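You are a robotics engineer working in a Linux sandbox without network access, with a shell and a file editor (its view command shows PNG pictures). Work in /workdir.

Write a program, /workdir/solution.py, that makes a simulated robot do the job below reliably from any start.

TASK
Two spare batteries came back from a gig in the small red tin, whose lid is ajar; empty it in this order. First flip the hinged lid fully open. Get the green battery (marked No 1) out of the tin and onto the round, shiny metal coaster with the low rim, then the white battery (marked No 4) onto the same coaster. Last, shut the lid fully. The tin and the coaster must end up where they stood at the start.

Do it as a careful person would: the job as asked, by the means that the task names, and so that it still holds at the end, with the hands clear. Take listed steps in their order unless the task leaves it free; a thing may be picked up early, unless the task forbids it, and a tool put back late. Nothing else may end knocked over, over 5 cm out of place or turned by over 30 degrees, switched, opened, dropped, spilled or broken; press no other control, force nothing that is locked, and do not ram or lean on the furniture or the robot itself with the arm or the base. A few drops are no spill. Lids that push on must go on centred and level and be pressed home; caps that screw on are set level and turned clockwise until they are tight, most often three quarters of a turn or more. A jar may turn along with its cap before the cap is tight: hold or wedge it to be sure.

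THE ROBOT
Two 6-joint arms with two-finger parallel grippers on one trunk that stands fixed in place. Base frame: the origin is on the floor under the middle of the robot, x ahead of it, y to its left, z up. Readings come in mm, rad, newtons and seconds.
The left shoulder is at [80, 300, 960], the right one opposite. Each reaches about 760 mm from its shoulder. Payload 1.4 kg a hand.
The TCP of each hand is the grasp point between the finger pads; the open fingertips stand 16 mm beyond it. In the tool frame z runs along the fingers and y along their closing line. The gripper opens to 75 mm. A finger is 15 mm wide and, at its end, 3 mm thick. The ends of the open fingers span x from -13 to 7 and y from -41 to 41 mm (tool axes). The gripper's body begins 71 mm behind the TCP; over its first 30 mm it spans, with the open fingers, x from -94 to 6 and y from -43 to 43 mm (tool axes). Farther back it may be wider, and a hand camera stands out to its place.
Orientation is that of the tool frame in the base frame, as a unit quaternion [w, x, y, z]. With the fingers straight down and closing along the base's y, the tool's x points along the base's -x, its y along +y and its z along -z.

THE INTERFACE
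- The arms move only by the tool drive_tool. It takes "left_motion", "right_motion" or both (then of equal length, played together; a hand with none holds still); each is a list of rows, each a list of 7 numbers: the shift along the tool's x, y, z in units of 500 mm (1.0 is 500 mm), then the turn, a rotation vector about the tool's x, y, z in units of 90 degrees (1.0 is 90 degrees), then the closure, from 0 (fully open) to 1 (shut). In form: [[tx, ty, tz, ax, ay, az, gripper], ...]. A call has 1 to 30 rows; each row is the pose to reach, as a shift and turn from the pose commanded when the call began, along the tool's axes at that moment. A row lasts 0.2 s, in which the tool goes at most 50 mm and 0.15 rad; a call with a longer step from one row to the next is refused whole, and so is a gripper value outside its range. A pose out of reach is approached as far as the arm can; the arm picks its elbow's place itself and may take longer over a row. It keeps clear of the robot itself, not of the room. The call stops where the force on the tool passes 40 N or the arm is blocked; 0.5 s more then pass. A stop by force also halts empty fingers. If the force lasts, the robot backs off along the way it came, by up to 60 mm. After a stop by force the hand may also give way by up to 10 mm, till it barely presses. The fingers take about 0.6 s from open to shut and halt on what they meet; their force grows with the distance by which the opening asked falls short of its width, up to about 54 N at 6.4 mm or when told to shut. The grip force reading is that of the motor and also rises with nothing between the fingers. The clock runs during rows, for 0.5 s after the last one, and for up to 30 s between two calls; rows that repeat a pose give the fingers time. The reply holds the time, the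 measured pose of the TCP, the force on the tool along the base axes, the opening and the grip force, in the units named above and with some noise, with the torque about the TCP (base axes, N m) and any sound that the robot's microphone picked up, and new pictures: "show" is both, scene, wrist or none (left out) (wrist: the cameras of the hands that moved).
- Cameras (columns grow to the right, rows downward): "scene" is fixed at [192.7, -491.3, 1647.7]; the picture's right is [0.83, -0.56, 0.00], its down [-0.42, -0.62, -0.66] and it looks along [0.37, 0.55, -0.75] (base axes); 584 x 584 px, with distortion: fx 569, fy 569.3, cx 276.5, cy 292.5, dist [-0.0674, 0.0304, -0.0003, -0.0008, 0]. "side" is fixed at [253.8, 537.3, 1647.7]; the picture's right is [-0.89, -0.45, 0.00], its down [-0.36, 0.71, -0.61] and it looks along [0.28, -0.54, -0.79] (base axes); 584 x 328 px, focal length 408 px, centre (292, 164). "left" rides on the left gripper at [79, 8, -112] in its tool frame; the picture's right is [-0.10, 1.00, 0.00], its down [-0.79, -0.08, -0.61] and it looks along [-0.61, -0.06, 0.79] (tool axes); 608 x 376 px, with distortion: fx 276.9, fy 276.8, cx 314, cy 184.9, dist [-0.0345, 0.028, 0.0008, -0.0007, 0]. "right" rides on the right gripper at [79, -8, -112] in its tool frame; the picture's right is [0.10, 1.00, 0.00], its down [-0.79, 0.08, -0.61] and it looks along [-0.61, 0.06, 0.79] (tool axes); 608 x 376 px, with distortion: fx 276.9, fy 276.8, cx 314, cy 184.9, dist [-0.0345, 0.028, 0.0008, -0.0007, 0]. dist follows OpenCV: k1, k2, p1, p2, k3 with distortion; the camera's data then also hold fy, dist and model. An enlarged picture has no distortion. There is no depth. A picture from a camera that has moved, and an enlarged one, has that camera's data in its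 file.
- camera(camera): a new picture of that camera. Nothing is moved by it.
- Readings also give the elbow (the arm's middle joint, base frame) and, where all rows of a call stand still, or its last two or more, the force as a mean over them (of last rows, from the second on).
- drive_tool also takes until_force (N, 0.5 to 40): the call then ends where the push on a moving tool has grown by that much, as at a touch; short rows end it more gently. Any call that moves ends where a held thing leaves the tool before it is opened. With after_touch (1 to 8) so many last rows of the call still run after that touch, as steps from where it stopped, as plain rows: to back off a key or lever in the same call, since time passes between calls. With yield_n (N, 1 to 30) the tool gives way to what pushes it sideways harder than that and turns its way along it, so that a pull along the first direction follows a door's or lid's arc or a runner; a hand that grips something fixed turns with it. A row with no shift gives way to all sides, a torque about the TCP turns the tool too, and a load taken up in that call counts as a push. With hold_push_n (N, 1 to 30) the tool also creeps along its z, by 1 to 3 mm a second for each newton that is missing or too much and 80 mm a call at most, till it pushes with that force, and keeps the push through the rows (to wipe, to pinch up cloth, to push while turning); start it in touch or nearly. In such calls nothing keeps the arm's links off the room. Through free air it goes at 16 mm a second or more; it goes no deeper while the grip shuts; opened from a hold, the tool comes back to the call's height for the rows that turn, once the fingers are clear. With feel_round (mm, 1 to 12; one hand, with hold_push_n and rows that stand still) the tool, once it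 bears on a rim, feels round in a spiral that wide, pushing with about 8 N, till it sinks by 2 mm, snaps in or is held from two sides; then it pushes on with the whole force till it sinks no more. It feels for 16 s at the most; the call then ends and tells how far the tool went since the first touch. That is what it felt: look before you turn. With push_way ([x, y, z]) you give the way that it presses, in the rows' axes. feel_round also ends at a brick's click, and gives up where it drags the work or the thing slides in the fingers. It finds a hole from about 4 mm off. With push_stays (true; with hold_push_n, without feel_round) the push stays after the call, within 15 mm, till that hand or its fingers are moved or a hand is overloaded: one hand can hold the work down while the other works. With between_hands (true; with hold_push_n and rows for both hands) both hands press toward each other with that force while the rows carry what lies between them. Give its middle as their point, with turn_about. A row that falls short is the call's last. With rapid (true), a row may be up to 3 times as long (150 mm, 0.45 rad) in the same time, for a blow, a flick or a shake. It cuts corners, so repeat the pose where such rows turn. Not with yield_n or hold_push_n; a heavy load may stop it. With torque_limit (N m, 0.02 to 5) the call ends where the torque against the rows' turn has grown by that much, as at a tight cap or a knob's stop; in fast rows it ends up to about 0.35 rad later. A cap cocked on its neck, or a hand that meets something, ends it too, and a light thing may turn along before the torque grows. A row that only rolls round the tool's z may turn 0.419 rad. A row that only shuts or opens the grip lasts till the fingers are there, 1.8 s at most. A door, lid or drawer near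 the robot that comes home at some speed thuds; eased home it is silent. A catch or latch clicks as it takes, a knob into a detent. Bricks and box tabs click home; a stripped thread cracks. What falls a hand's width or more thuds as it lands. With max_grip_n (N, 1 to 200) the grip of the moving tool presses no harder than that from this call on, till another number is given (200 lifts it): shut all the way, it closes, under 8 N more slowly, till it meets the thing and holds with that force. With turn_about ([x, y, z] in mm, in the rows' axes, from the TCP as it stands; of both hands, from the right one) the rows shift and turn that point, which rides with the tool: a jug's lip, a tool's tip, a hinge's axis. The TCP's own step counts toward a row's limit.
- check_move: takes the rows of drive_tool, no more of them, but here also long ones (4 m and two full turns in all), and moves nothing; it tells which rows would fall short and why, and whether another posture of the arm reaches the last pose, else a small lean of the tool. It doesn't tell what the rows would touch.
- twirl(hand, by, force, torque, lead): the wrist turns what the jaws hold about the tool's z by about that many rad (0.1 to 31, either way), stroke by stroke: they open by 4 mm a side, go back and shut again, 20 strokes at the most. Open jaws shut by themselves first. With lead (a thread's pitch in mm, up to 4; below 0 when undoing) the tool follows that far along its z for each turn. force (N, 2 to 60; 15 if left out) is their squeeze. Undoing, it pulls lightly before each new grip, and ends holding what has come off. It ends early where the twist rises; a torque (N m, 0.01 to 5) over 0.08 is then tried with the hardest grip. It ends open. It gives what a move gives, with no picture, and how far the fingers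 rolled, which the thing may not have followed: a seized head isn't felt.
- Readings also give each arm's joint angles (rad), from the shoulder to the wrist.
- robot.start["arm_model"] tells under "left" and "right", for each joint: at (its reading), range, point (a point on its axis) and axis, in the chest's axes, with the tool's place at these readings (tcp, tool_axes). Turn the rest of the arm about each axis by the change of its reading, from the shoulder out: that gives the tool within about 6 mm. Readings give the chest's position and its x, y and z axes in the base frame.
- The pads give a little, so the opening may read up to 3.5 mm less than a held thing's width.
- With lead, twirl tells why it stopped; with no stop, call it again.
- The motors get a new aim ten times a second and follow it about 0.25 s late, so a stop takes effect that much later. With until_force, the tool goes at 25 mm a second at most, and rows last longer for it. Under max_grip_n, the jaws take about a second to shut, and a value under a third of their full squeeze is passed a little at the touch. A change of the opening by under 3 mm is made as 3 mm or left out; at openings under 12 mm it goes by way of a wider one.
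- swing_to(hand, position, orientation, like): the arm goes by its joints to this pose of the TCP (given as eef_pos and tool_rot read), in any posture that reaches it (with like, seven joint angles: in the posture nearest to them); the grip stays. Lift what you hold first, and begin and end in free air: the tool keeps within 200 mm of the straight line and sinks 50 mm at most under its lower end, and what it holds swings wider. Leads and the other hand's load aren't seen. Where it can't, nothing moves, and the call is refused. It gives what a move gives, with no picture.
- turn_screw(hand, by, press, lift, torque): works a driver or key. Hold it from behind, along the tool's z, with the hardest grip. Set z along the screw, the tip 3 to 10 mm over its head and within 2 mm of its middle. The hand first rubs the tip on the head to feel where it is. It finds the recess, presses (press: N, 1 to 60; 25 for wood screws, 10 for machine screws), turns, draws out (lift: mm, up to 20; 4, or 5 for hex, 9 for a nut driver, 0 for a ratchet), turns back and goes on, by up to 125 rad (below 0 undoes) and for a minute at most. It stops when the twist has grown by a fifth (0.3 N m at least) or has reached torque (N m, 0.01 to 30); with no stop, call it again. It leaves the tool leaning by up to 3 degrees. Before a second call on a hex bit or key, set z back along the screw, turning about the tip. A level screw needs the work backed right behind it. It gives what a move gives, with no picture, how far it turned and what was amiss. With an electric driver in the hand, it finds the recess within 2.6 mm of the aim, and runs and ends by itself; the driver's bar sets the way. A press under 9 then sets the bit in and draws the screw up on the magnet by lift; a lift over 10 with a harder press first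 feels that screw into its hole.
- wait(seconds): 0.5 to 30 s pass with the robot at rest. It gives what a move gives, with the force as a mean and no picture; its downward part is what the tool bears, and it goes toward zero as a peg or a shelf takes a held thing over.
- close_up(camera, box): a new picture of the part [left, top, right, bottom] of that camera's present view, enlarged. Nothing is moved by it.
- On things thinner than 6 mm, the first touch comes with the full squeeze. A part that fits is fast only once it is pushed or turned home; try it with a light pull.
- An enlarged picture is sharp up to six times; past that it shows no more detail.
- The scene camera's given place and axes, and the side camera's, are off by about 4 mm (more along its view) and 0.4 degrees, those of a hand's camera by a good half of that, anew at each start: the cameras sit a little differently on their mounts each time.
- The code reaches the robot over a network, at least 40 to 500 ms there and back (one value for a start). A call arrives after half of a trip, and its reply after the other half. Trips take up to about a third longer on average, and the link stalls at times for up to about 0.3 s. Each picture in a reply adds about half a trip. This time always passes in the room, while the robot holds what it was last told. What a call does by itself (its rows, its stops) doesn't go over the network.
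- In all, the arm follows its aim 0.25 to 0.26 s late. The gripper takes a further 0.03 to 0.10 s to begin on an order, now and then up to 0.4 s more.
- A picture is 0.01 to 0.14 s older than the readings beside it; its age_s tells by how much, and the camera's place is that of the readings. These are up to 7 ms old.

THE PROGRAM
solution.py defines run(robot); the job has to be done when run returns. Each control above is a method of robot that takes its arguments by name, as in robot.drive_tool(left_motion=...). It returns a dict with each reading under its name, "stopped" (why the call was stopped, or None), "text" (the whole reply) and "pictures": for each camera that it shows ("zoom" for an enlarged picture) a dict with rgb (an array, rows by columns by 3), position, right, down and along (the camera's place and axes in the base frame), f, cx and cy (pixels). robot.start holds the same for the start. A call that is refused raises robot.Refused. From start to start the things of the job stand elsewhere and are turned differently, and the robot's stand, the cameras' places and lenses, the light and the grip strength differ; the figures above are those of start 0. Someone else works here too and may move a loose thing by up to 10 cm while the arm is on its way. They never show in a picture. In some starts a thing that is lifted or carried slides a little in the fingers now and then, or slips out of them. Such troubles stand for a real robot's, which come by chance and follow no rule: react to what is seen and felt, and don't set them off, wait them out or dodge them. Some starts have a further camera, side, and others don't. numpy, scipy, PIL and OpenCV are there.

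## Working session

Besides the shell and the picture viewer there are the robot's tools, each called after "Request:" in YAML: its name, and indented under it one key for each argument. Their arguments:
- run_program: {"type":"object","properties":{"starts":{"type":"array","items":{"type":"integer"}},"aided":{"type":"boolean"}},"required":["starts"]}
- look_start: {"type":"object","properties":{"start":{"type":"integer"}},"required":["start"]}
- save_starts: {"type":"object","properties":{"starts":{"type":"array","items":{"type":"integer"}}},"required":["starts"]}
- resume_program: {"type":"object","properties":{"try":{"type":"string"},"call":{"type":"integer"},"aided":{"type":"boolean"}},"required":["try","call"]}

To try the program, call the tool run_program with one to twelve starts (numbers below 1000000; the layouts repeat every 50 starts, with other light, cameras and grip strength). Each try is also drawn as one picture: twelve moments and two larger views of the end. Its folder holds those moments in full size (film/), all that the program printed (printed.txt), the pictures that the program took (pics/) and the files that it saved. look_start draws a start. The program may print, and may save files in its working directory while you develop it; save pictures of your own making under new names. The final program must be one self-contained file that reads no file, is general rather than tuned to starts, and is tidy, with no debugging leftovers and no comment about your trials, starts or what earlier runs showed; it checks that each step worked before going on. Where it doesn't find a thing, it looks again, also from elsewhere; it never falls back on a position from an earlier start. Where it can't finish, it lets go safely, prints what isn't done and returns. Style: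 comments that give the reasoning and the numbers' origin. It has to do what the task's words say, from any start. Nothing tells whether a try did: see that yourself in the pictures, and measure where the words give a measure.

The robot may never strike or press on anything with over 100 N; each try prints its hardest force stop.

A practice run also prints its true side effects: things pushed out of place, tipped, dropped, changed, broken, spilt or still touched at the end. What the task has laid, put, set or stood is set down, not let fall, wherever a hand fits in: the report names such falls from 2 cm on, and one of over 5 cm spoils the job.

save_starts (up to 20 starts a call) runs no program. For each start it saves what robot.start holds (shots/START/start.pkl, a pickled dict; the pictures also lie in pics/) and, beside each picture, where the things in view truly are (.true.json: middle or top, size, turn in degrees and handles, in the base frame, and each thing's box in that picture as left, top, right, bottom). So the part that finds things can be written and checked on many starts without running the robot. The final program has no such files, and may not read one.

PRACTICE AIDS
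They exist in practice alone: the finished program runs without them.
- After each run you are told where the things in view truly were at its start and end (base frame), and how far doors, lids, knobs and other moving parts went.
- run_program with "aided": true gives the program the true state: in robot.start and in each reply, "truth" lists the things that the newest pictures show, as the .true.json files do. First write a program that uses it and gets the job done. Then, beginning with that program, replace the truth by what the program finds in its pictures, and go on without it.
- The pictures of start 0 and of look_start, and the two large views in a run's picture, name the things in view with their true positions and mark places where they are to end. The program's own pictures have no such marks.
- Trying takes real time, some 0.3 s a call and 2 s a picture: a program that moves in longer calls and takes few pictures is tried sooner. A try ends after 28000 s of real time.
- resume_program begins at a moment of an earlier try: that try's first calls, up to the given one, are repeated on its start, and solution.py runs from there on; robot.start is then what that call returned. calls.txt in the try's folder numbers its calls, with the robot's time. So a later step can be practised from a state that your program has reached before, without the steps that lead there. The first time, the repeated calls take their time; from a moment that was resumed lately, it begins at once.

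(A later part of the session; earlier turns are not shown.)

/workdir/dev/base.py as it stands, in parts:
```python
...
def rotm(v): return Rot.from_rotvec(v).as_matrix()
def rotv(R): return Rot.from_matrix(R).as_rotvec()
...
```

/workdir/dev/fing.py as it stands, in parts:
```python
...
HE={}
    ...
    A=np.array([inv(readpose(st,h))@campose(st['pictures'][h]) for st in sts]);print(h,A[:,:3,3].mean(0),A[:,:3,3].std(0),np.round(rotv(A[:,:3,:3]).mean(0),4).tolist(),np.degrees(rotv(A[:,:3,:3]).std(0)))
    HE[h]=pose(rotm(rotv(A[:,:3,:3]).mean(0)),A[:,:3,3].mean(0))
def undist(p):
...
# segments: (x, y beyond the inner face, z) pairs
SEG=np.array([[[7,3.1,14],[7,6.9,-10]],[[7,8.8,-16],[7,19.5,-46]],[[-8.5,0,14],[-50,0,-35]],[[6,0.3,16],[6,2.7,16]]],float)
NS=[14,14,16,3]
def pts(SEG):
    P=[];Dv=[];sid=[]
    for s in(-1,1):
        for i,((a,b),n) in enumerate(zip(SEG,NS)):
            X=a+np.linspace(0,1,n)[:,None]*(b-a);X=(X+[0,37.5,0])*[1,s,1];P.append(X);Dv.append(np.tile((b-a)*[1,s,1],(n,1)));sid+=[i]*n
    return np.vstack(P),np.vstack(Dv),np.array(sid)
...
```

View /workdir/m.png

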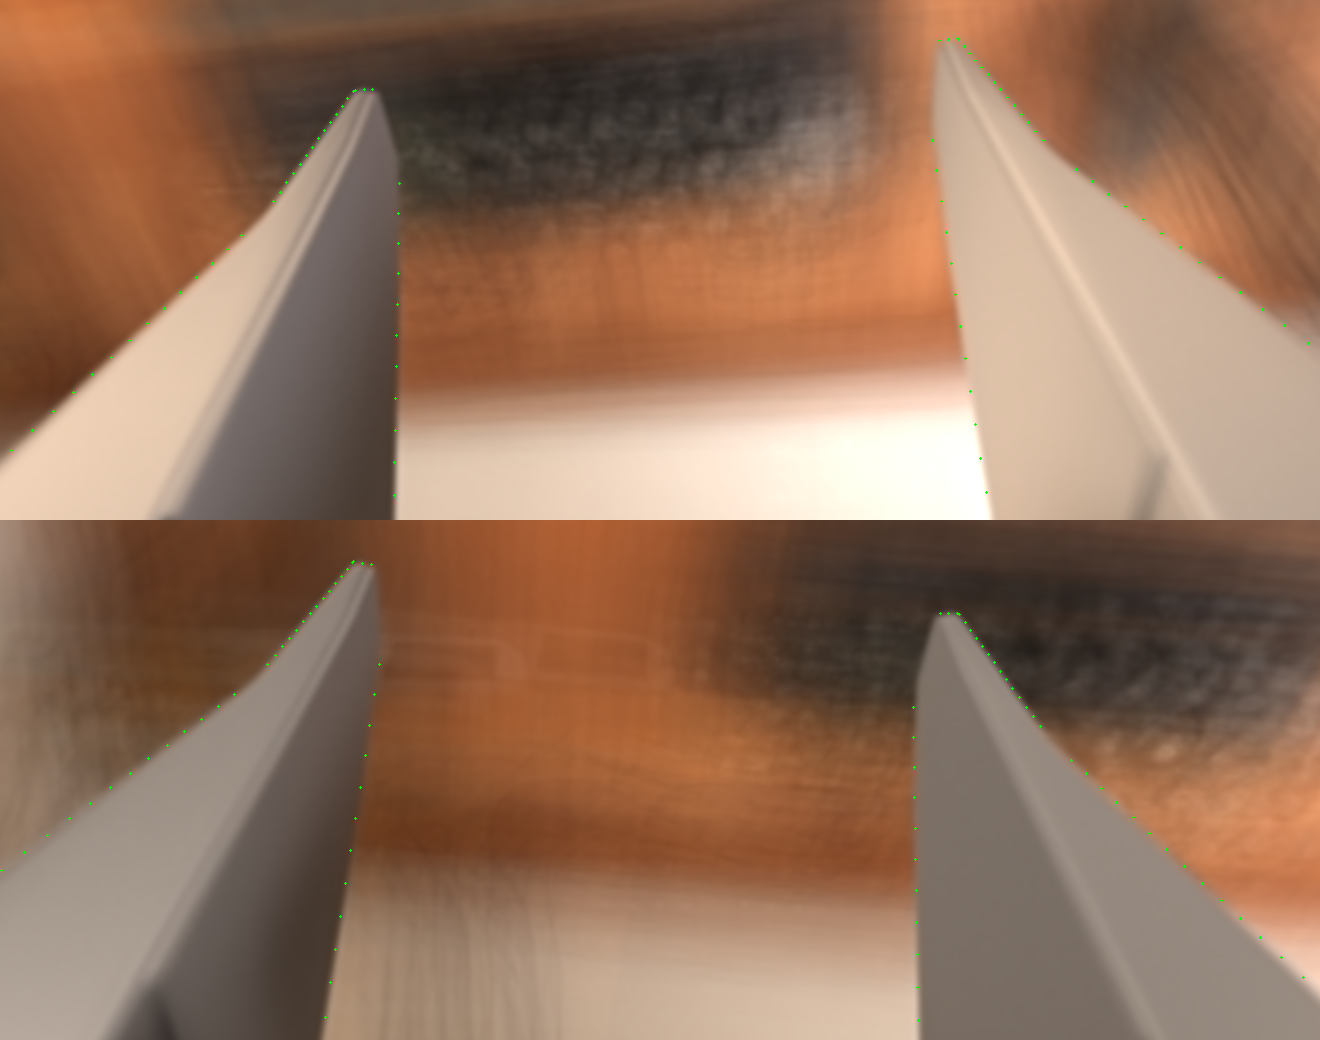

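```bash
cd /workdir/dev; python3 - <<'E'
s=open('fing.py').read()
s=s.replace("X=(X+[0,37.5,0])","X=(X+[0,38.0,0])").replace("SEG=np.array([[[7,3.1,14],[7,6.9,-10]],[[7,8.8,-16],[7,19.5,-46]],[[-8.5,0,14],[-50,0,-35]],[[6,0.3,16],[6,2.7,16]]],float)","SEG=np.array([[[6.5,2.4,14],[6.5,6.7,-10]],[[6.5,8.7,-16],[6.5,21.6,-46]],[[-8.5,-0.2,14],[-50,1.8,-35]],[[5.8,0.3,16],[5.8,2.7,16]]],float)")
s=s.replace("HE[h]=pose(rotm(rotv(A[:,:3,:3]).mean(0)),A[:,:3,3].mean(0))","sg=1 if h=='left' else -1;al=unit([-0.61,-0.0595*sg,0.79]);ri=unit(np.cross(al,[0,0,-1.]));ri*=np.sign(ri[1]);HE[h]=pose(np.stack([ri,np.cross(al,ri),al],1),[79.4,7.8*sg,-112.6]);print(np.degrees(rotv(HE[h][:3,:3].T@rotm(rotv(A[:,:3,:3]).mean(0)))))")
open('fing.py','w').write(s)
E
python3 fing.py | tail -12
cat > p1.py <<'E'
"""Empty the pick tin: open its lid, lay both batteries on the coaster, shut the lid.

The arms' readings are off by up to 2 cm and 6 degrees, far more than the 6 mm between
the two batteries. So the program keeps one Kalman estimate of the things' places and of
the arms' errors, and corrects it with every picture by fitting the outlines of the tin
and the coaster, whose sizes are known. Every pose is picked from a grid of candidates by
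reach and by clearance. Lengths are in mm and angles in rad unless stated otherwise.
"""
import itertools

import cv2
import numpy as np
from scipy.spatial.transform import Rotation

deg = np.radians
inv = np.linalg.inv
UP = np.array([0.0, 0.0, 1.0])


class Failed(Exception):
    """A step of the job could not be done."""


# ------------------------------------------------------------------------------ geometry
# All of these take single values or stacks of them.

def norm(v):
    return np.linalg.norm(v, axis=-1)


def unit(v):
    return np.asarray(v) / (norm(v)[..., None] + 1e-12)


def turn(axis, angle):
    """Rotation about axis 0 (x), 1 (y) or 2 (z)."""
    i, j = (axis + 1) % 3, (axis + 2) % 3
    R = np.zeros(np.shape(angle) + (3, 3))
    R[..., axis, axis] = 1
    R[..., i, i] = R[..., j, j] = np.cos(angle)
    R[..., j, i], R[..., i, j] = np.sin(angle), -np.sin(angle)
    return R


def from_rotvec(v):
    return Rotation.from_rotvec(v).as_matrix()


def to_rotvec(R):
    return Rotation.from_matrix(R).as_rotvec()


def pose(R, p):
    T = np.zeros(np.broadcast_shapes(R.shape[:-2], np.shape(p)[:-1]) + (4, 4))
    T[..., :3, :3], T[..., :3, 3], T[..., 3, 3] = R, p, 1
    return T


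def carry(T, points):
    """The points (n x 3) moved by the pose T."""
    return points @ np.swapaxes(T[..., :3, :3], -1, -2) + T[..., None, :3, 3]


def shifted(T, by):
    return pose(T[..., :3, :3], T[..., :3, 3] + by)


def nudge(six, about):
    """A small shift and turn about a point, as a pose."""
    R = from_rotvec(six[3:])
    return pose(R, six[:3] + about - R @ about)


def grid(*axes):
    """All combinations of the values, one array for each argument."""
    return [a.ravel() for a in np.meshgrid(*axes, indexing="ij")]


def corners(low, high):
    return np.array(list(itertools.product(*zip(low, high))), float)


def line(A, B, step):
    """Poses from A (left out) to B, at most step mm and 0.1 rad apart."""
    w, d = to_rotvec(A[:3, :3].T @ B[:3, :3]), B[:3, 3] - A[:3, 3]
    n = int(max(norm(d) / step, norm(w) / 0.1)) + 1
    t = np.arange(1, n + 1)[:, None] / n
    return pose(A[:3, :3] @ from_rotvec(t * w), A[:3, 3] + t * d)


def attitude(heading, lean, roll=0.0):
    """Fingers down, leaned out toward a heading, then rolled about their own axis."""
    return turn(2, heading) @ turn(1, np.pi - lean) @ turn(2, roll)


# ---------------------------------------------------------------------------- the robot
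# Link sizes and joint ranges as robot.start["arm_model"] gives them. The six joints are
# counted as: heading, shoulder, elbow, wrist pitch, wrist sideways, roll.

SIDE = {"left": 1.0, "right": -1.0}
UPPER_ARM, FOREARM, WRIST_LINK, SHOULDER_OUT = 264.0, 252.2, 74.1, 20.0
ELBOW_STRAIGHT = 0.24
WRIST_TO_TCP = np.array([44.0, 0.0, 166.2])
# 0.05 rad inside the ranges, and the elbow 0.2 rad short of straight, where it would flip.
JOINT_LOW = np.array([-1.5, -1.0, ELBOW_STRAIGHT + 0.2, -1.48, -1.48, -2.0])
JOINT_HIGH = np.array([1.5, 1.6, 3.0, 1.48, 1.48, 2.0])
FULL_WIDTH = 75.0


def arm_base(hand):
    return np.array([60.0, 300.0 * SIDE[hand], 960.0])


def forward(hand, q):
    heading, shoulder, elbow, pitch, sideways, roll = np.moveaxis(q, -1, 0)
    fore, wrist = shoulder + elbow - ELBOW_STRAIGHT, shoulder + elbow + pitch
    links = ((UPPER_ARM, shoulder), (FOREARM, fore), (WRIST_LINK, wrist))
    out = SHOULDER_OUT + sum(length * np.sin(a) for length, a in links)
    up = sum(length * np.cos(a) for length, a in links)
    centre = np.stack([out * np.cos(heading), out * np.sin(heading), up], -1)
    R = turn(2, heading) @ turn(1, wrist) @ turn(0, -sideways) @ turn(2, roll)
    return pose(R, arm_base(hand) + centre + R @ WRIST_TO_TCP)


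def joints(hand, T):
    """Joint angles for a tool pose; beyond reach the elbow comes out straight."""
    R = T[..., :3, :3]
    x, y, z = np.moveaxis(T[..., :3, 3] - R @ WRIST_TO_TCP - arm_base(hand), -1, 0)
    heading = np.arctan2(y, x)
    S = turn(2, -heading) @ R
    wrist = np.arctan2(S[..., 0, 2], S[..., 2, 2]) % (2 * np.pi)
    sideways = np.arcsin(np.clip(S[..., 1, 2], -1, 1))
    roll = np.arctan2(S[..., 1, 0], S[..., 1, 1])
    out = np.hypot(x, y) - SHOULDER_OUT - WRIST_LINK * np.sin(wrist)
    up = z - WRIST_LINK * np.cos(wrist)
    span, slope = np.hypot(out, up), np.arctan2(out, up)

    def angle_at(near, far):
        return np.arccos(np.clip((near**2 + span**2 - far**2) / (2 * near * span), -1, 1))

    shoulder = slope - angle_at(UPPER_ARM, FOREARM)
    elbow = slope + angle_at(FOREARM, UPPER_ARM) - shoulder + ELBOW_STRAIGHT
    return np.stack([heading, shoulder, elbow, wrist - shoulder - elbow, sideways, roll], -1)


def camera_mount(hand):
    """A hand camera's nominal pose in the tool frame (columns: right, down, along)."""
    along = unit([-0.61, -0.0595 * SIDE[hand], 0.79])
    right = unit(np.cross(along, UP))
    return pose(np.stack([right, np.cross(along, right), along], 1), [79.4, 7.8 * SIDE[hand], -112.6])


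# A finger's shape in the tool frame, measured in side and front pictures of the gripper:
# its edge toward the camera is straight, the other edge flares, and it thickens from 3 mm.
FINGER_Z = np.array([-64.0, -58, -50, -37, -27, -12, 3, 16])
FINGER_FLARE = np.array([-94.0, -94, -75, -52, -44, -32, -19, -7])
FINGER_THICK = np.array([21.0, 21, 21, 17, 13, 7.5, 5, 3])
FINGER_EDGE = 6.5
FINGERTIP = np.array([0.0, 0.0, 16.0])
BODY = np.array([[-94.0, -43, -92], [8, 43, -62]])
# The wrist motors and the camera's cube as (centre, radius) balls.
BALLS = [(np.array([-44.0, 0, z]), 32.0) for z in (-115, -155, -195, -235)]
CAMERA_BALL = 17.0
# The body and camera sit 60 to 150 mm behind the tips, where a degree or two of error
# shows, so they count as this much bigger than they are.
BULK_MARGIN = 6.0


def finger_slices(width):
    """Corners of the fingers' cross-sections: finger x slice x 4 x 3."""
    return np.array([[[(x, side * (width / 2 + y), z) for x in (flare, FINGER_EDGE) for y in (0, thick)]
                      for z, flare, thick in zip(FINGER_Z, FINGER_FLARE, FINGER_THICK)]
                     for side in (-1, 1)])


def hand_balls(hand):
    mount = camera_mount(hand)
    cube = mount[:3, 3] - 11 * mount[:3, 2]
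    stalk = [(np.array([x, 0, -125.0]), 8.0) for x in (0, 20, 40, 60)]
    return BALLS + stalk + [(cube, CAMERA_BALL)]


def hand_outline(hand, width):
    """Balls (x, y, z, radius) that bound the hand, to test it against planes."""
    fingers = [(*p, 0) for p in finger_slices(width).reshape(-1, 3)]
    body = [(*p, BULK_MARGIN) for p in corners(*BODY)]
    return np.array(fingers + body + [(*c, r + BULK_MARGIN) for c, r in hand_balls(hand)])


def hand_distance(hand, width, points):
    """Distance of points (tool frame) from the hand; below zero inside it."""
    def solid(*faces):
        outside = np.sqrt(sum(np.maximum(f, 0)**2 for f in faces))
        return outside + np.minimum(np.maximum.reduce(faces), 0)

    x, y, z = np.moveaxis(points, -1, 0)
    gap = np.abs(y) - width / 2
    # 0.76 and 0.95 are the cosines of the flare's and the back's slopes.
    finger = solid(np.maximum(x - FINGER_EDGE, 0.76 * (np.interp(z, FINGER_Z, FINGER_FLARE) - x)),
                   np.maximum(-gap, 0.95 * (gap - np.interp(z, FINGER_Z, FINGER_THICK))),
                   np.maximum(z - FINGER_Z[-1], FINGER_Z[0] - z))
    bulk = solid(*(np.maximum(low - v, v - high) for v, low, high in zip((x, y, z), *BODY)))
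    for (cx, cy, cz), radius in hand_balls(hand):
        bulk = np.minimum(bulk, np.sqrt((x - cx)**2 + (y - cy)**2 + (z - cz)**2) - radius)
    return np.minimum(finger, bulk - BULK_MARGIN)


# --------------------------------------------------------------------------- the things
# Sizes as fitted to close-ups from many sides. The tin's frame: origin under its middle,
# x along the hinge, y toward the hinge. The lid's frame: the same when shut, but with its
# origin on the hinge.

TIN_BOX = np.array([[-45.0, -30, 0], [45, 30, 19.4]])
TIN_FLOOR = 2.0
HINGE = np.array([0.0, 32, 21])
LID_BOXES = np.array([[[-47.4, -64.3, -0.6], [47.4, 0.5, 0.7]],      # plate
                      [[-47.4, -64.3, -7.1], [47.4, -63.3, 0.7]],    # front skirt
                      [[-11.6, -68.8, -1.0], [11.6, -63.3, 0.5]]])   # thumb tab
LID_STOP = deg(115)
COASTER_RADIUS, COASTER_INNER, COASTER_RIM, COASTER_FLOOR = 43.0, 39.0, 8.0, 4.0
CELL_RADIUS, CELL_HALF = 7.0, 25.0        # an AA battery
DESK_HEIGHT = 933.0                       # only the first guess: the estimate refines it


def lid_frame(angle):
    return pose(turn(0, -np.asarray(angle)), HINGE)


def circle(radius, z, count):
    a = np.arange(count) * 2 * np.pi / count
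    return np.stack([radius * np.cos(a), radius * np.sin(a), np.full(count, z)], 1)


def box_edges(box, step):
    """Points along a box's twelve edges, and each one's edge direction."""
    points, directions = [], []
    for axis, size in enumerate(box[1] - box[0]):
        count = int(size / step)
        for others, k in itertools.product(itertools.product((0, 1), repeat=2), range(count)):
            points.append(box[0] + np.insert(np.array(others, float), axis, (k + 0.5) / count) * (box[1] - box[0]))
            directions.append(np.eye(3)[axis])
    return np.array(points), np.array(directions)


def with_radius(points, radius):
    return np.column_stack([points, np.full(len(points), radius)])


class Battery:
    """A battery's middle and axis, in the base frame or (when held) in the tool frame."""

    def __init__(self, centre, axis):
        self.centre, self.axis = centre, axis

    def moved(self, T):
        return Battery(T[:3, :3] @ self.centre + T[:3, 3], T[:3, :3] @ self.axis)

    def balls(self):
        # Balls out to 4 mm from the ends cover the square shoulders well enough.
        along = np.linspace(4 - CELL_HALF, CELL_HALF - 4, 11)[:, None]
        return with_radius(self.centre + along * self.axis, CELL_RADIUS)


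# ------------------------------------------------------------------------- the estimate
# One state vector: for each arm six joint offsets and a shift and turn of its base; for
# each fixed camera a shift and turn; the tin's x, y, yaw and lid angle; the coaster's x, y;
# the desk's height.

ERRORS = {"left": np.arange(0, 12), "right": np.arange(12, 24),
          "scene": np.arange(24, 30), "side": np.arange(30, 36)}
TIN, YAW, LID, COASTER, DESK = np.arange(36, 38), 38, 39, np.arange(40, 42), 42
# Spreads as found by comparing readings with pictures; the wrist joints err most.
ARM_SPREAD = np.r_[deg([0.5, 0.5, 0.7, 2.5, 1.5, 2.0]), [4.0] * 3, deg([0.4] * 3)]
CAMERA_SPREAD = np.r_[[4.0] * 3, deg([0.4] * 3)]
# Backlash and flexing, which change from one posture to the next.
ARM_DRIFT = np.r_[deg([0.15, 0.1, 0.1, 0.2, 0.2, 0.2]), [0.5] * 3, [0.0] * 3]


def tin_frame(x):
    return pose(turn(2, x[YAW]), np.r_[x[TIN], x[DESK]])


def coaster_centre(x):
    return np.r_[x[COASTER], x[DESK]]


def true_pose(x, hand, q):
    """Where the tool really is when the joints read q."""
    error = x[ERRORS[hand]]
    return nudge(error[6:], arm_base(hand)) @ forward(hand, q + error[:6])


class Estimate:
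    """The state x with its covariance P. Methods return a new estimate."""

    def __init__(self, x, P):
        self.x, self.P = x, P

    @staticmethod
    def initial():
        spread = np.r_[ARM_SPREAD, ARM_SPREAD, CAMERA_SPREAD, CAMERA_SPREAD, 100, 100, 1, 1, 100, 100, 8]
        return Estimate(np.r_[np.zeros(DESK), DESK_HEIGHT], np.diag(spread**2))

    def loosened(self, index, spread):
        P = self.P.copy()
        P[index, index] += np.square(spread)
        return Estimate(self.x, P)

    def with_values(self, index, values):
        x = self.x.copy()
        x[index] = values
        return Estimate(x, self.P)

    def updated(self, misfit, around, active, noise, weight=1.0, cutoff=np.inf):
        """Kalman update that drives misfit(x) to zero, linearised at the state `around`.

        Misfits beyond the cutoff lose weight (Cauchy), so stray edges do little harm.
        """
        r = misfit(around)
        J = np.zeros((len(r), len(around)))
        for i in active:
            J[:, i] = (misfit(around + 1e-5 * (np.arange(len(around)) == i)) - r) / 1e-5
        x, prior = around, inv(self.P)
        for k in range(6):
            w = weight / noise**2 / (1 + ((r + J @ (x - around)) * (2 + k) / cutoff)**2)
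            P = inv(prior + J.T @ (J * w[:, None]))
            x = self.x - P @ J.T @ (w * (r + J @ (self.x - around)))
        return Estimate(x, (P + P.T) / 2)

E
cat > p2.py <<'E'

# ------------------------------------------------------------------------------- vision

class View:
    """A picture without distortion, and its camera's pose as a function of the state."""

    def __init__(self, camera, picture, place):
        self.camera, self.place = camera, place
        self.f, self.centre = picture["f"], np.array([picture["cx"], picture["cy"]])
        rgb = np.ascontiguousarray(picture["rgb"])
        if "dist" in picture:
            ideal = np.array([[self.f, 0, self.centre[0]], [0, self.f, self.centre[1]], [0, 0, 1]])
            real = ideal.copy()
            real[1, 1] = picture["fy"]
            rgb = cv2.undistort(rgb, real, np.array(picture["dist"], float), None, ideal)
        self.rgb = cv2.GaussianBlur(rgb.astype(np.float32), (0, 0), 0.8)
        self.free = np.zeros(rgb.shape[:2], np.uint8)      # 1 where the picture can be used
        self.free[3:-3, 3:-3] = 1

    def pixels(self, local):
        return self.centre + self.f * local[..., :2] / np.maximum(local[..., 2:], 1.0)

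    def project(self, x, points):
        return self.pixels(carry(inv(self.place(x)), points))

    def rays(self, x, uv):
        """The camera's place and the directions through the pixels, in the base frame."""
        C = self.place(x)
        return C[:3, 3], np.concatenate([(uv - self.centre) / self.f, np.ones_like(uv[..., :1])], -1) @ C[:3, :3].T

    def scale(self, x, point):
        """Pixels to the mm at a point."""
        return self.f / max(carry(inv(self.place(x)), point[None])[0, 2], 50.0)

    def usable(self, uv):
        return sample(self.free, uv) > 0

    def hide(self, local, margin):
        """Leave out what a convex body (camera frame) covers, and margin mm around it."""
        outline = cv2.convexHull(np.clip(self.pixels(local), -1e4, 1e4).astype(np.int32))
        cv2.fillConvexPoly(self.free, outline, 0)
        cv2.polylines(self.free, [outline], True, 0, max(1, int(2 * margin * self.f / 140)))


def sample(image, uv):
    """The image at any array of pixel places; zero outside it."""
    flat = uv.reshape(-1, 2).astype(np.float32)
    rows = np.pad(flat, ((0, -len(flat) % 256 + 256), (0, 0))).reshape(-1, 256, 2)
    values = cv2.remap(image, rows, None, cv2.INTER_LINEAR).reshape(-1, *image.shape[2:])
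    return values[:len(flat)].reshape(uv.shape[:-1] + image.shape[2:])


def redness(rgb):
    """0 to 1 whatever the brightness. R - 2G + B is near zero for grey and for orange wood."""
    return np.tanh(np.maximum(rgb @ np.float32([1, -2, 1]), 0) / (rgb.sum(-1) + 15) / 0.2)


def gradients(rgb):
    """Relative change of each colour along the columns and the rows."""
    log = np.log(rgb + 20)
    return cv2.Sobel(log, -1, 1, 0) / 8, cv2.Sobel(log, -1, 0, 1) / 8


def calibrate_mount(hand, views):
    """The camera's true place on the hand, from where the open fingers show in its pictures.

    The mount is off by some 2 mm, which is most of the play in the grasp. The fingers stay
    put while the background changes, so their edges add up over the pictures.
    """
    # The straight parts of a finger's outline (ends in the tool frame, number of points).
    edges = [((6.5, 40.4, 14), (6.5, 44.7, -10), 14), ((6.5, 46.7, -16), (6.5, 59.6, -46), 14),
             ((-8.5, 37.8, 14), (-50, 39.8, -35), 16), ((5.8, 38.3, 16), (5.8, 40.7, 16), 3)]
    mount = camera_mount(hand)
    lines = [carry(inv(mount), np.linspace(a, b, n) * [1, side, 1]) for a, b, n in edges for side in (-1, 1)]
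    slopes = [gradients(view.rgb) for view in views]
    best = np.zeros(3)
    for step in (0.6, 0.15):
        across = np.arange(-10, 11) * step
        shifts = best + np.stack(grid(across, across, np.arange(-4, 5) * 3 * step), 1)
        score = 0
        for (view, (du, dv)), points in itertools.product(zip(views, slopes), lines):
            tu, tv = unit(view.pixels(points[-1]) - view.pixels(points[0])).astype(np.float32)
            score += sample(np.sqrt(norm(du * tv - dv * tu)), view.pixels(points - shifts[:, None])).sum(1)
        best = shifts[score.argmax()]
    return mount @ pose(np.eye(3), best)


def top_view(view, x, height, step=2.0):
    """The picture laid flat on a level plane over the part of the desk that is in reach."""
    xs, ys = np.arange(300, 960, step), np.arange(-450, 450, step)
    places = np.stack(grid(xs, ys, [x[DESK] + height]), 1).reshape(len(xs), len(ys), 3)
    uv = view.project(x, places)
    return sample(view.rgb, uv), view.usable(uv), places


def peaks(score, places, count, apart):
    """The best places of a score map as (score, x and y), at least `apart` mm from each other."""
    score, found = score.copy(), []
    for _ in range(count):
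        best = np.unravel_index(score.argmax(), score.shape)
        found.append((float(score[best]), places[best][:2]))
        score[norm(places - places[best]) < apart] = -np.inf
    return found


def tin_candidates(view, x):
    """Red patches of the tin's size with a surround that is not red (unlike the floor)."""
    rgb, seen, places = top_view(view, x, 20.0)
    red = redness(rgb) * seen
    score = cv2.blur(red, (25, 25)) - 1.5 * cv2.blur(red, (85, 85))
    return [peak for peak in peaks(score, places, 3, 80) if peak[0] > 0.12]


def coaster_candidates(view, x):
    """Places with an edge all around them at the coaster's radius."""
    rgb, seen, places = top_view(view, x, COASTER_RIM)
    du, dv = gradients(rgb)
    seen = cv2.erode(seen.astype(np.uint8), np.ones((3, 3)))
    score = np.zeros(seen.shape, np.float32)
    for out_x, out_y, _ in circle(1.0, 0, 32).astype(np.float32):
        across, along = norm(dv * out_x + du * out_y), norm(du * out_x - dv * out_y)
        edge = cv2.dilate(np.tanh(np.maximum(across - 2 * along, 0) / 0.1) * seen, np.ones((2, 2)))
        reach = (COASTER_RADIUS - 1) / 2.0
        score += cv2.warpAffine(edge, np.float32([[1, 0, -reach * out_y], [0, 1, -reach * out_x]]), edge.shape[::-1])
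    return [peak for peak in peaks(score / 32, places, 3, 40) if peak[0] > 0.3]


def hits_box(frame, box, origin, directions):
    """Whether each ray passes through a box that stands in the given frame."""
    back = inv(frame)
    start, ways = back[:3, :3] @ origin + back[:3, 3], directions @ back[:3, :3].T + 1e-12
    near, far = (box[0] - start) / ways, (box[1] - start) / ways
    return np.minimum(near, far).max(-1) < np.maximum(near, far).min(-1)


def tin_parts(x):
    tin = tin_frame(x)
    return [(tin, TIN_BOX)] + [(tin @ lid_frame(x[LID]), box) for box in LID_BOXES]


def shows_tin(view, x, uv):
    return np.any([hits_box(*part, *view.rays(x, uv)) for part in tin_parts(x)], axis=0)


def find_edges(view, uv, normals, reach, strength):
    """For each point the strongest edge within reach px along its normal, and how strong."""
    steps = np.arange(-reach - 1, reach + 1.1, 0.5)
    across = uv[:, None] + steps[:, None] * normals[:, None]
    tangents = normals[:, None, ::-1] * [1, -1]
    score = strength(sum(sample(view.rgb, across + k * tangents) for k in (-2, 0, 2)) / 3)
    steps, rows = steps[1:-1], np.arange(len(uv))
    best = np.clip((score * np.exp(-0.5 * (steps / (0.8 * reach))**2)).argmax(1), 1, len(steps) - 2)
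    before, peak, after = (score[rows, best + k] for k in (-1, 0, 1))
    between = np.clip(0.5 * (before - after) / np.minimum(before - 2 * peak + after, -1e-6), -1, 1)
    return uv + (steps[best] + 0.5 * between)[:, None] * normals, peak


def fit_outline(view, prior, x, active, outline, stages):
    """Pull a model's outline onto the picture's edges, searching less widely at each stage.

    outline(x) gives a function for the visible points' pixels and their outward normals.
    Returns the new estimate and the share of the points that lie on a clear edge.
    """
    for reach, strength in stages:
        pixels, normals = outline(x)
        if len(normals) < 25:
            return prior, 0.0
        found, peak = find_edges(view, pixels(x), normals, reach, strength)

        def misfit(state):
            return ((pixels(state) - found) * normals).sum(1)

        # Points of one edge share their error, so each counts as 2 px though it is sharper.
        fitted = prior.updated(misfit, x, active, 2.0, np.minimum(peak, 1), reach)
        x = fitted.x
    return fitted, float(np.mean((np.abs(misfit(x)) < 1.3) & (peak > 0.3)))


def colour_step(profile):
    return norm(profile[:, :-2] - profile[:, 2:]) / 8


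def end_of_red(profile):
    """For a wide search: the tin's light and dark faces are equally red, so only its outline counts."""
    red = redness(profile)
    return 7.5 * np.maximum(red[:, :-2] - red[:, 2:], 0) + 0.05 * colour_step(profile)


def drop_in_red(profile):
    """For the last pixels: linear in the colours, so blur doesn't shift it. Glare has its colour step."""
    return np.maximum((profile[:, :-2] - profile[:, 2:]) @ [1, -2, 1], 0) / 8 + 0.15 * colour_step(profile)


TIN_EDGES = [box_edges(box, 3.0) for box in (TIN_BOX, *LID_BOXES)]
TIN_MIDDLE = np.array([[0.0, 0, 25]])


def tin_outline(view, x):
    """The points on the tin's edges that have tin on one side and background on the other."""
    def pixels(state, slide=0.0):
        return view.project(state, np.vstack([carry(frame, points + slide * ways) for (frame, _), (points, ways)
                                              in zip(tin_parts(state), TIN_EDGES)]))

    uv = pixels(x)
    normals = unit(pixels(x, 0.5) - uv)[:, ::-1] * [1, -1]
    mm = view.scale(x, tin_frame(x)[:3, 3])
    ahead, behind = (shows_tin(view, x, uv + k * mm * normals) for k in (0.05, -0.05))
    normals[ahead] *= -1
    keep = (ahead != behind) & ~shows_tin(view, x, uv + 1.3 * mm * normals) & view.usable(uv)
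    return (lambda state: pixels(state)[keep]), normals[keep]


def fit_tin(view, prior, yaws, lids):
    """Fit the tin, trying these yaws and lid angles first. Returns the estimate and its quality."""
    mm = view.scale(prior.x, tin_frame(prior.x)[:3, 3])
    shrink = max(1, round(1.2 * mm))
    red = ((redness(view.rgb) - 0.4) * view.free)[::shrink, ::shrink]
    slack = round(45 * mm / shrink)          # 45 mm covers the arm's worst error at this range
    starts = []
    for yaw, lid in zip(*grid(yaws, lids)):
        guess = prior.with_values([YAW, LID], [yaw, lid])
        shape = np.zeros(red.shape, np.float32)
        for frame, box in tin_parts(guess.x):
            uv = np.clip(view.project(guess.x, carry(frame, corners(*box))) / shrink, -1e4, 1e4)
            cv2.fillConvexPoly(shape, cv2.convexHull(np.round(uv).astype(np.int32)), 1.0)
        _, score, _, at = cv2.minMaxLoc(cv2.matchTemplate(np.pad(red, slack), shape, cv2.TM_CCORR))
        starts.append((score, guess, (np.array(at) - slack) * shrink))

    def middle(state):
        return view.project(state, carry(tin_frame(state), TIN_MIDDLE))[0]

    active = [*ERRORS[view.camera], *TIN, YAW, LID, DESK]
    stages = [(max(3.0, k * mm), end_of_red) for k in (6, 6, 4, 3, 2)] + [(3.0, drop_in_red)] * 2
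    best = prior, 0.0
    for _, guess, shift in sorted(starts, key=lambda s: -s[0])[:5]:
        goal = middle(guess.x) + shift
        start = guess.updated(lambda state: middle(state) - goal, guess.x, active, mm)
        fit = fit_outline(view, guess, start.x, active, lambda x: tin_outline(view, x), stages)
        best = max(best, fit, key=lambda f: f[1])
        if best[1] > 0.93:
            break
    return best


def coaster_outline(view, x):
    """The visible points of the rim's upper outer edge."""
    def pixels(state, radius=COASTER_RADIUS):
        return view.project(state, coaster_centre(state) + circle(radius, COASTER_RIM, 90))

    uv = pixels(x)
    normals = unit(np.roll(uv, -1, 0) - np.roll(uv, 1, 0))[:, ::-1] * [1, -1]
    normals *= np.sign((normals * (uv - uv.mean(0))).sum(1))[:, None]
    keep = view.usable(uv) & ~shows_tin(view, x, uv)
    return (lambda state: pixels(state)[keep]), normals[keep]


def fit_coaster(view, prior):
    """Fit the coaster's rim near where it is expected. Returns the estimate and its quality."""
    x = prior.x
    mm = view.scale(x, coaster_centre(x))
    rim = circle(COASTER_RADIUS, COASTER_RIM, 60)
    # Slide the rim over the desk, up to 24 mm each way and 6 mm in height.
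    shifts = np.stack(grid(np.arange(-24, 24.1, 1.5), np.arange(-24, 24.1, 1.5), np.arange(-6, 6.1, 2)), 1)
    uv = view.project(x, coaster_centre(x) + shifts[:, None] + rim)
    normals = unit(np.roll(uv, -1, 1) - np.roll(uv, 1, 1))[..., ::-1] * [1, -1]
    du, dv = (sample(g, uv) for g in gradients(cv2.GaussianBlur(view.rgb, (0, 0), 0.3 * mm)))
    across = norm(du * normals[..., :1] + dv * normals[..., 1:]) * mm
    shift = shifts[(np.tanh(across / 0.3) * view.usable(uv)).sum(1).argmax()]
    goal = view.project(x, coaster_centre(x) + shift + rim[::10])
    active = [*ERRORS[view.camera], *COASTER, DESK]
    start = prior.updated(lambda state: (view.project(state, coaster_centre(state) + rim[::10]) - goal).ravel(),
                          x, active, mm)
    stages = [(max(3.0, k * mm), colour_step) for k in (2.5, 1.5, 1, 1)]
    return fit_outline(view, prior, start.x, active, lambda state: coaster_outline(view, state), stages)

E
cat > t_find.py <<'E'
import pickle,json,glob,time,sys
exec(open('p1.py').read());exec(open('p2.py').read())
np.set_printoptions(suppress=True,linewidth=200,precision=1)
def truth(s):
    th=[t for f in glob.glob(f'../shots/{s}/pics/*.true.json') for t in json.load(open(f))['things']]
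    return np.array([t for t in th if 'tin lid' in t['name']][0]['pivot'][:2])-[20.6,24.5],np.array([t for t in th if 'coaster' in t['name']][0]['centre'][:2])
for s in range(50):
    st=pickle.load(open(f'../shots/{s}/start.pkl','rb'));tin,co=truth(s);o=f'{s:2d}'
    for cam in('scene','side'):
        p=st['pictures'][cam];C=pose(np.stack([p['right'],p['down'],p['along']],1),p['position'])
        v=View(cam,p,lambda x:nudge(x[ERRORS[cam]],C[:3,3])@C);e=Estimate.initial()
        tc=tin_candidates(v,e.x);cc=coaster_candidates(v,e.x)
        o+=' | tin '+' '.join('%.2f/%.0f'%(a,norm(b-tin)) for a,b in tc[:2])
        if tc:
            f,q=fit_tin(v,e.with_values(TIN,tc[0][1]),deg(np.arange(0,360,15)),[deg(30)])
            o+=' fit %.2f d%.0f y%.0f l%.0f'%(q,norm(f.x[TIN]-tin),np.degrees(f.x[YAW])-320,np.degrees(f.x[LID]))
        o+=' co '+' '.join('%.2f/%.0f'%(a,norm(b-co)) for a,b in cc[:2])
    print(o)
E
time python3 t_find.py
```

```text
 [ -8.5  -0.4  14.  -50.    1.8 -35. ]
 [  5.8   0.3  15.6   5.8   2.7  16. ]] 0.5183385768262745
mean [ 0.13 -0.35 -0.34] [ 0.34 -0.57  0.01] std [1.35 1.33 2.41]
[[  6.5   2.6  14.    6.5   6.9 -10. ]
 [  6.5   8.7 -16.    6.5  21.4 -46. ]
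 [ -8.5  -0.4  14.  -50.    1.8 -35. ]
 [  5.8   0.3  15.6   5.8   2.7  16. ]] 0.5183424788464306
mean [ 0.13 -0.35 -0.34] [ 0.34 -0.57 -0.  ] std [1.35 1.33 2.41]
[[  6.5   2.6  14.    6.5   6.9 -10. ]
 [  6.5   8.7 -16.    6.5  21.4 -46. ]
 [ -8.5  -0.4  14.  -50.    1.8 -35. ]
 [  5.8   0.3  15.6   5.8   2.7  16. ]] 0.5183424788464306
 0 | tin 0.27/41 0.22/519 fit 0.98 d6 y0 l29 co 0.99/14 0.47/292 | tin 0.41/35 0.30/45 fit 1.00 d2 y-0 l28 co 1.00/3 0.59/414
 1 | tin 0.29/24 0.16/330 fit 0.98 d4 y0 l29 co 1.00/7 0.52/435 | tin 0.41/38 0.23/43 fit 0.99 d6 y0 l28 co 0.99/9 0.60/463
 2 | tin 0.38/23 0.28/58 fit 1.00 d5 y-0 l29 co 1.00/13 0.44/354 | tin 0.28/41 0.25/517 fit 0.99 d5 y1 l29 co 0.97/7 0.45/324
 3 | tin 0.29/32 0.26/486 fit 0.99 d4 y1 l26 co 0.99/11 0.53/452 | tin 0.39/36 0.39/56 fit 0.97 d9 y-1 l31 co 0.98/5 0.46/367
 4 | tin 0.32/77 0.22/27 fit 0.96 d7 y0 l30 co 1.00/16 0.56/143 | tin 0.35/19 0.18/61 fit 0.99 d4 y1 l27 co 0.98/6 0.57/261
 5 | tin 0.39/61 0.32/87 fit 1.00 d11 y-0 l30 co 0.83/9 0.41/368 | tin 0.39/47 0.25/34 fit 1.00 d7 y0 l28 co 0.98/8 0.56/289
 6 | tin 0.48/358 0.48/59 fit 0.36 d383 y-200 l34 co 0.73/9 0.52/139 | tin 0.33/54 fit 0.75 d4 y-1 l-10 co 0.99/2 0.60/145
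 7 | tin 0.30/31 0.21/53 fit 0.94 d13 y-0 l29 co 0.99/16 0.49/508 | tin 0.37/45 0.32/35 fit 1.00 d6 y-0 l28 co 0.99/7 0.53/533
 8 | tin 0.41/24 0.16/332 fit 1.00 d5 y1 l29 co 1.00/6 0.43/143 | tin 0.45/34 0.23/48 fit 0.89 d3 y1 l29 co 1.00/6 0.73/294
 9 | tin 0.32/43 0.15/422 fit 0.98 d7 y1 l30 co 1.00/3 0.52/423 | tin 0.40/30 0.19/332 fit 0.86 d3 y-0 l27 co 0.99/4 0.48/268
10 | tin 0.32/53 0.24/52 fit 1.00 d6 y0 l30 co 1.00/4 0.60/463 | tin 0.31/36 0.20/257 fit 0.81 d11 y1 l28 co 0.86/9 0.57/440
11 | tin 0.27/53 0.23/38 fit 1.00 d14 y-0 l29 co 1.00/12 0.53/278 | tin 0.35/33 0.32/48 fit 0.98 d5 y-1 l30 co 0.99/2 0.56/442
12 | tin 0.41/42 0.31/38 fit 0.88 d9 y1 l30 co 1.00/12 0.52/502 | tin 0.20/42 0.19/51 fit 0.99 d6 y-0 l29 co 0.99/4 0.56/417
13 | tin 0.41/31 0.25/50 fit 1.00 d4 y0 l29 co 0.99/5 0.55/465 | tin 0.29/34 0.21/539 fit 0.94 d8 y-2 l29 co 0.95/7 0.48/252
14 | tin 0.26/46 0.18/373 fit 0.99 d6 y-0 l30 co 1.00/10 0.48/459 | tin 0.50/25 0.22/321 fit 1.00 d1 y0 l29 co 1.00/2 0.42/432
15 | tin 0.41/55 0.40/48 fit 1.00 d3 y0 l29 co 0.72/18 0.46/361 | tin 0.31/36 fit 0.80 d14 y-3 l31 co 0.97/10 0.53/303
16 | tin 0.41/31 0.21/52 fit 0.99 d8 y-0 l29 co 1.00/8 0.52/368 | tin 0.36/5 0.17/396 fit 0.98 d3 y-0 l27 co 0.97/4 0.58/377
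17 | tin 0.28/43 0.14/376 fit 0.95 d2 y-1 l31 co 1.00/4 0.51/343 | tin 0.40/33 0.32/48 fit 1.00 d3 y0 l28 co 1.00/4 0.61/423
18 | tin 0.32/39 0.25/46 fit 0.93 d7 y-0 l28 co 1.00/9 0.52/457 | tin 0.50/22 0.20/499 fit 0.96 d2 y-0 l39 co 0.99/1 0.60/303
19 | tin 0.44/43 0.27/39 fit 1.00 d8 y-0 l29 co 1.00/8 0.63/474 | tin 0.33/26 0.24/520 fit 0.91 d3 y-1 l31 co 0.99/5 0.54/357
20 | tin 0.29/29 0.12/192 fit 0.99 d5 y1 l27 co 1.00/4 0.64/280 | tin 0.39/43 0.36/38 fit 0.98 d4 y-0 l28 co 0.99/4 0.54/276
21 | tin 0.47/18 0.41/69 fit 0.89 d7 y-0 l30 co 0.96/8 0.52/204 | tin 0.24/34 0.18/442 fit 0.68 d21 y8 l23 co 0.76/11 0.50/307
22 | tin 0.26/37 0.14/267 fit 0.92 d15 y-0 l34 co 0.97/11 0.46/148 | tin 0.36/37 0.26/44 fit 0.98 d3 y0 l28 co 0.99/4 0.56/390
23 | tin 0.28/471 0.17/48 fit 0.59 d443 y-310 l25 co 1.00/7 0.58/444 | tin 0.34/76 0.31/18 fit 0.99 d8 y0 l31 co 0.90/16 0.40/202
24 | tin 0.41/61 0.32/329 fit 1.00 d6 y-0 l30 co 1.00/6 0.56/130 | tin 0.39/21 0.36/59 fit 0.97 d13 y-1 l30 co 0.99/8 0.49/449
25 | tin 0.38/28 fit 0.86 d12 y0 l28 co 1.00/11 0.54/448 | tin 0.41/41 0.33/40 fit 1.00 d6 y0 l29 co 0.99/8 0.55/495
26 | tin 0.39/51 0.39/33 fit 1.00 d5 y-0 l30 co 0.98/10 0.50/397 | tin 0.33/48 0.23/250 fit 0.94 d2 y-3 l32 co 0.79/2 0.62/357
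27 | tin 0.26/43 0.21/45 fit 1.00 d11 y-0 l29 co 1.00/8 0.48/440 | tin 0.36/49 0.31/33 fit 1.00 d4 y-0 l29 co 0.99/8 0.58/436
28 | tin 0.28/35 0.27/57 fit 0.96 d16 y-0 l29 co 0.99/21 0.59/484 | tin 0.31/37 0.24/381 fit 0.92 d1 y-1 l37 co 0.98/5 0.49/355
29 | tin 0.47/82 0.15/335 fit 0.92 d4 y-0 l30 co 0.48/130 0.46/154 | tin 0.38/64 0.34/26 fit 0.97 d14 y1 l31 co 0.95/14 0.57/444
30 | tin 0.28/63 0.14/30 fit 0.98 d3 y1 l30 co 0.99/9 0.54/273 | tin 0.42/77 0.37/20 fit 0.99 d6 y1 l30 co 0.78/11 0.43/277
31 | tin 0.42/68 0.36/32 fit 0.90 d5 y0 l30 co 0.71/9 0.46/169 | tin 0.33/19 0.22/367 fit 0.91 d12 y-0 l27 co 0.98/9 0.55/336
32 | tin 0.39/50 0.37/42 fit 0.82 d34 y0 l30 co 0.94/17 0.55/217 | tin 0.36/28 0.13/535 fit 0.98 d5 y-1 l29 co 0.99/1 0.52/417
33 | tin 0.26/42 0.17/568 fit 0.99 d8 y0 l30 co 0.97/6 0.56/412 | tin 0.39/44 0.32/37 fit 0.98 d4 y0 l29 co 0.99/4 0.56/431
34 | tin 0.45/139 0.37/39 fit 1.00 d10 y-0 l30 co 0.79/33 0.47/368 | tin 0.45/67 0.22/37 fit 0.99 d5 y0 l29 co 0.67/11 0.49/237
35 | tin 0.22/39 0.16/41 fit 0.89 d13 y-0 l29 co 1.00/13 0.51/387 | tin 0.36/49 0.35/33 fit 0.98 d7 y1 l28 co 0.99/10 0.47/406
36 | tin 0.43/34 0.41/74 fit 1.00 d6 y-0 l29 co 0.73/8 0.46/86 | tin 0.35/31 0.23/355 fit 0.90 d5 y-0 l28 co 0.99/1 0.64/324
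37 | tin 0.43/43 0.43/42 fit 0.88 d19 y-1 l29 co 0.96/10 0.50/175 | tin 0.40/45 0.28/37 fit 0.90 d4 y-1 l30 co 0.98/9 0.55/373
38 | tin 0.30/53 0.24/373 fit 0.96 d7 y-1 l29 co 0.99/8 0.55/457 | tin 0.47/27 0.14/412 fit 1.00 d4 y-0 l28 co 1.00/1 0.46/459
39 | tin 0.30/35 0.16/45 fit 0.92 d5 y0 l29 co 1.00/5 0.55/284 | tin 0.46/41 0.27/39 fit 1.00 d9 y0 l29 co 1.00/9 0.59/443
40 | tin 0.26/43 0.20/479 fit 0.95 d6 y-0 l33 co 0.99/6 0.56/213 | tin 0.40/22 0.35/58 fit 0.98 d8 y0 l28 co 0.97/10 0.53/442
41 | tin 0.35/60 0.28/272 fit 0.98 d2 y-0 l29 co 1.00/4 0.69/237 | tin 0.38/26 0.15/330 fit 0.91 d13 y-1 l27 co 0.99/8 0.69/241
42 | tin 0.35/34 0.15/352 fit 0.98 d0 y0 l29 co 1.00/5 0.53/438 | tin 0.43/27 0.31/54 fit 0.98 d6 y1 l28 co 1.00/9 0.50/346
43 | tin 0.32/52 0.12/41 fit 0.92 d7 y-1 l29 co 1.00/6 0.48/111 | tin 0.36/61 0.33/26 fit 0.82 d10 y1 l29 co 0.84/7 0.53/463
44 | tin 0.25/46 0.23/402 fit 1.00 d11 y0 l30 co 1.00/9 0.53/477 | tin 0.38/55 0.35/28 fit 1.00 d7 y1 l29 co 0.96/13 0.56/454
45 | tin 0.28/42 0.25/378 fit 0.85 d14 y0 l26 co 1.00/8 0.52/481 | tin 0.37/51 0.35/33 fit 1.00 d6 y-0 l29 co 0.98/6 0.56/558
46 | tin 0.29/52 0.27/531 fit 0.99 d7 y-0 l26 co 1.00/18 0.53/418 | tin 0.40/30 0.37/52 fit 0.98 d4 y-0 l28 co 0.98/6 0.61/416
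47 | tin 0.28/45 0.20/377 fit 1.00 d6 y-0 l29 co 1.00/12 0.55/269 | tin 0.35/37 0.23/44 fit 0.98 d3 y0 l29 co 0.98/3 0.55/465
48 | tin 0.40/129 0.32/53 fit 1.00 d3 y-0 l30 co 0.79/18 0.46/151 | tin 0.40/26 0.16/301 fit 0.98 d11 y-0 l25 co 0.99/4 0.42/543
49 | tin 0.24/54 0.18/347 fit 0.94 d6 y-1 l30 co 0.99/3 0.55/129 | tin 0.40/90 0.35/16 fit 0.88 d7 y-0 l30 co 0.80/9 0.55/328
real	0m44.320s
user	0m44.856s
sys	0m1.481s
```

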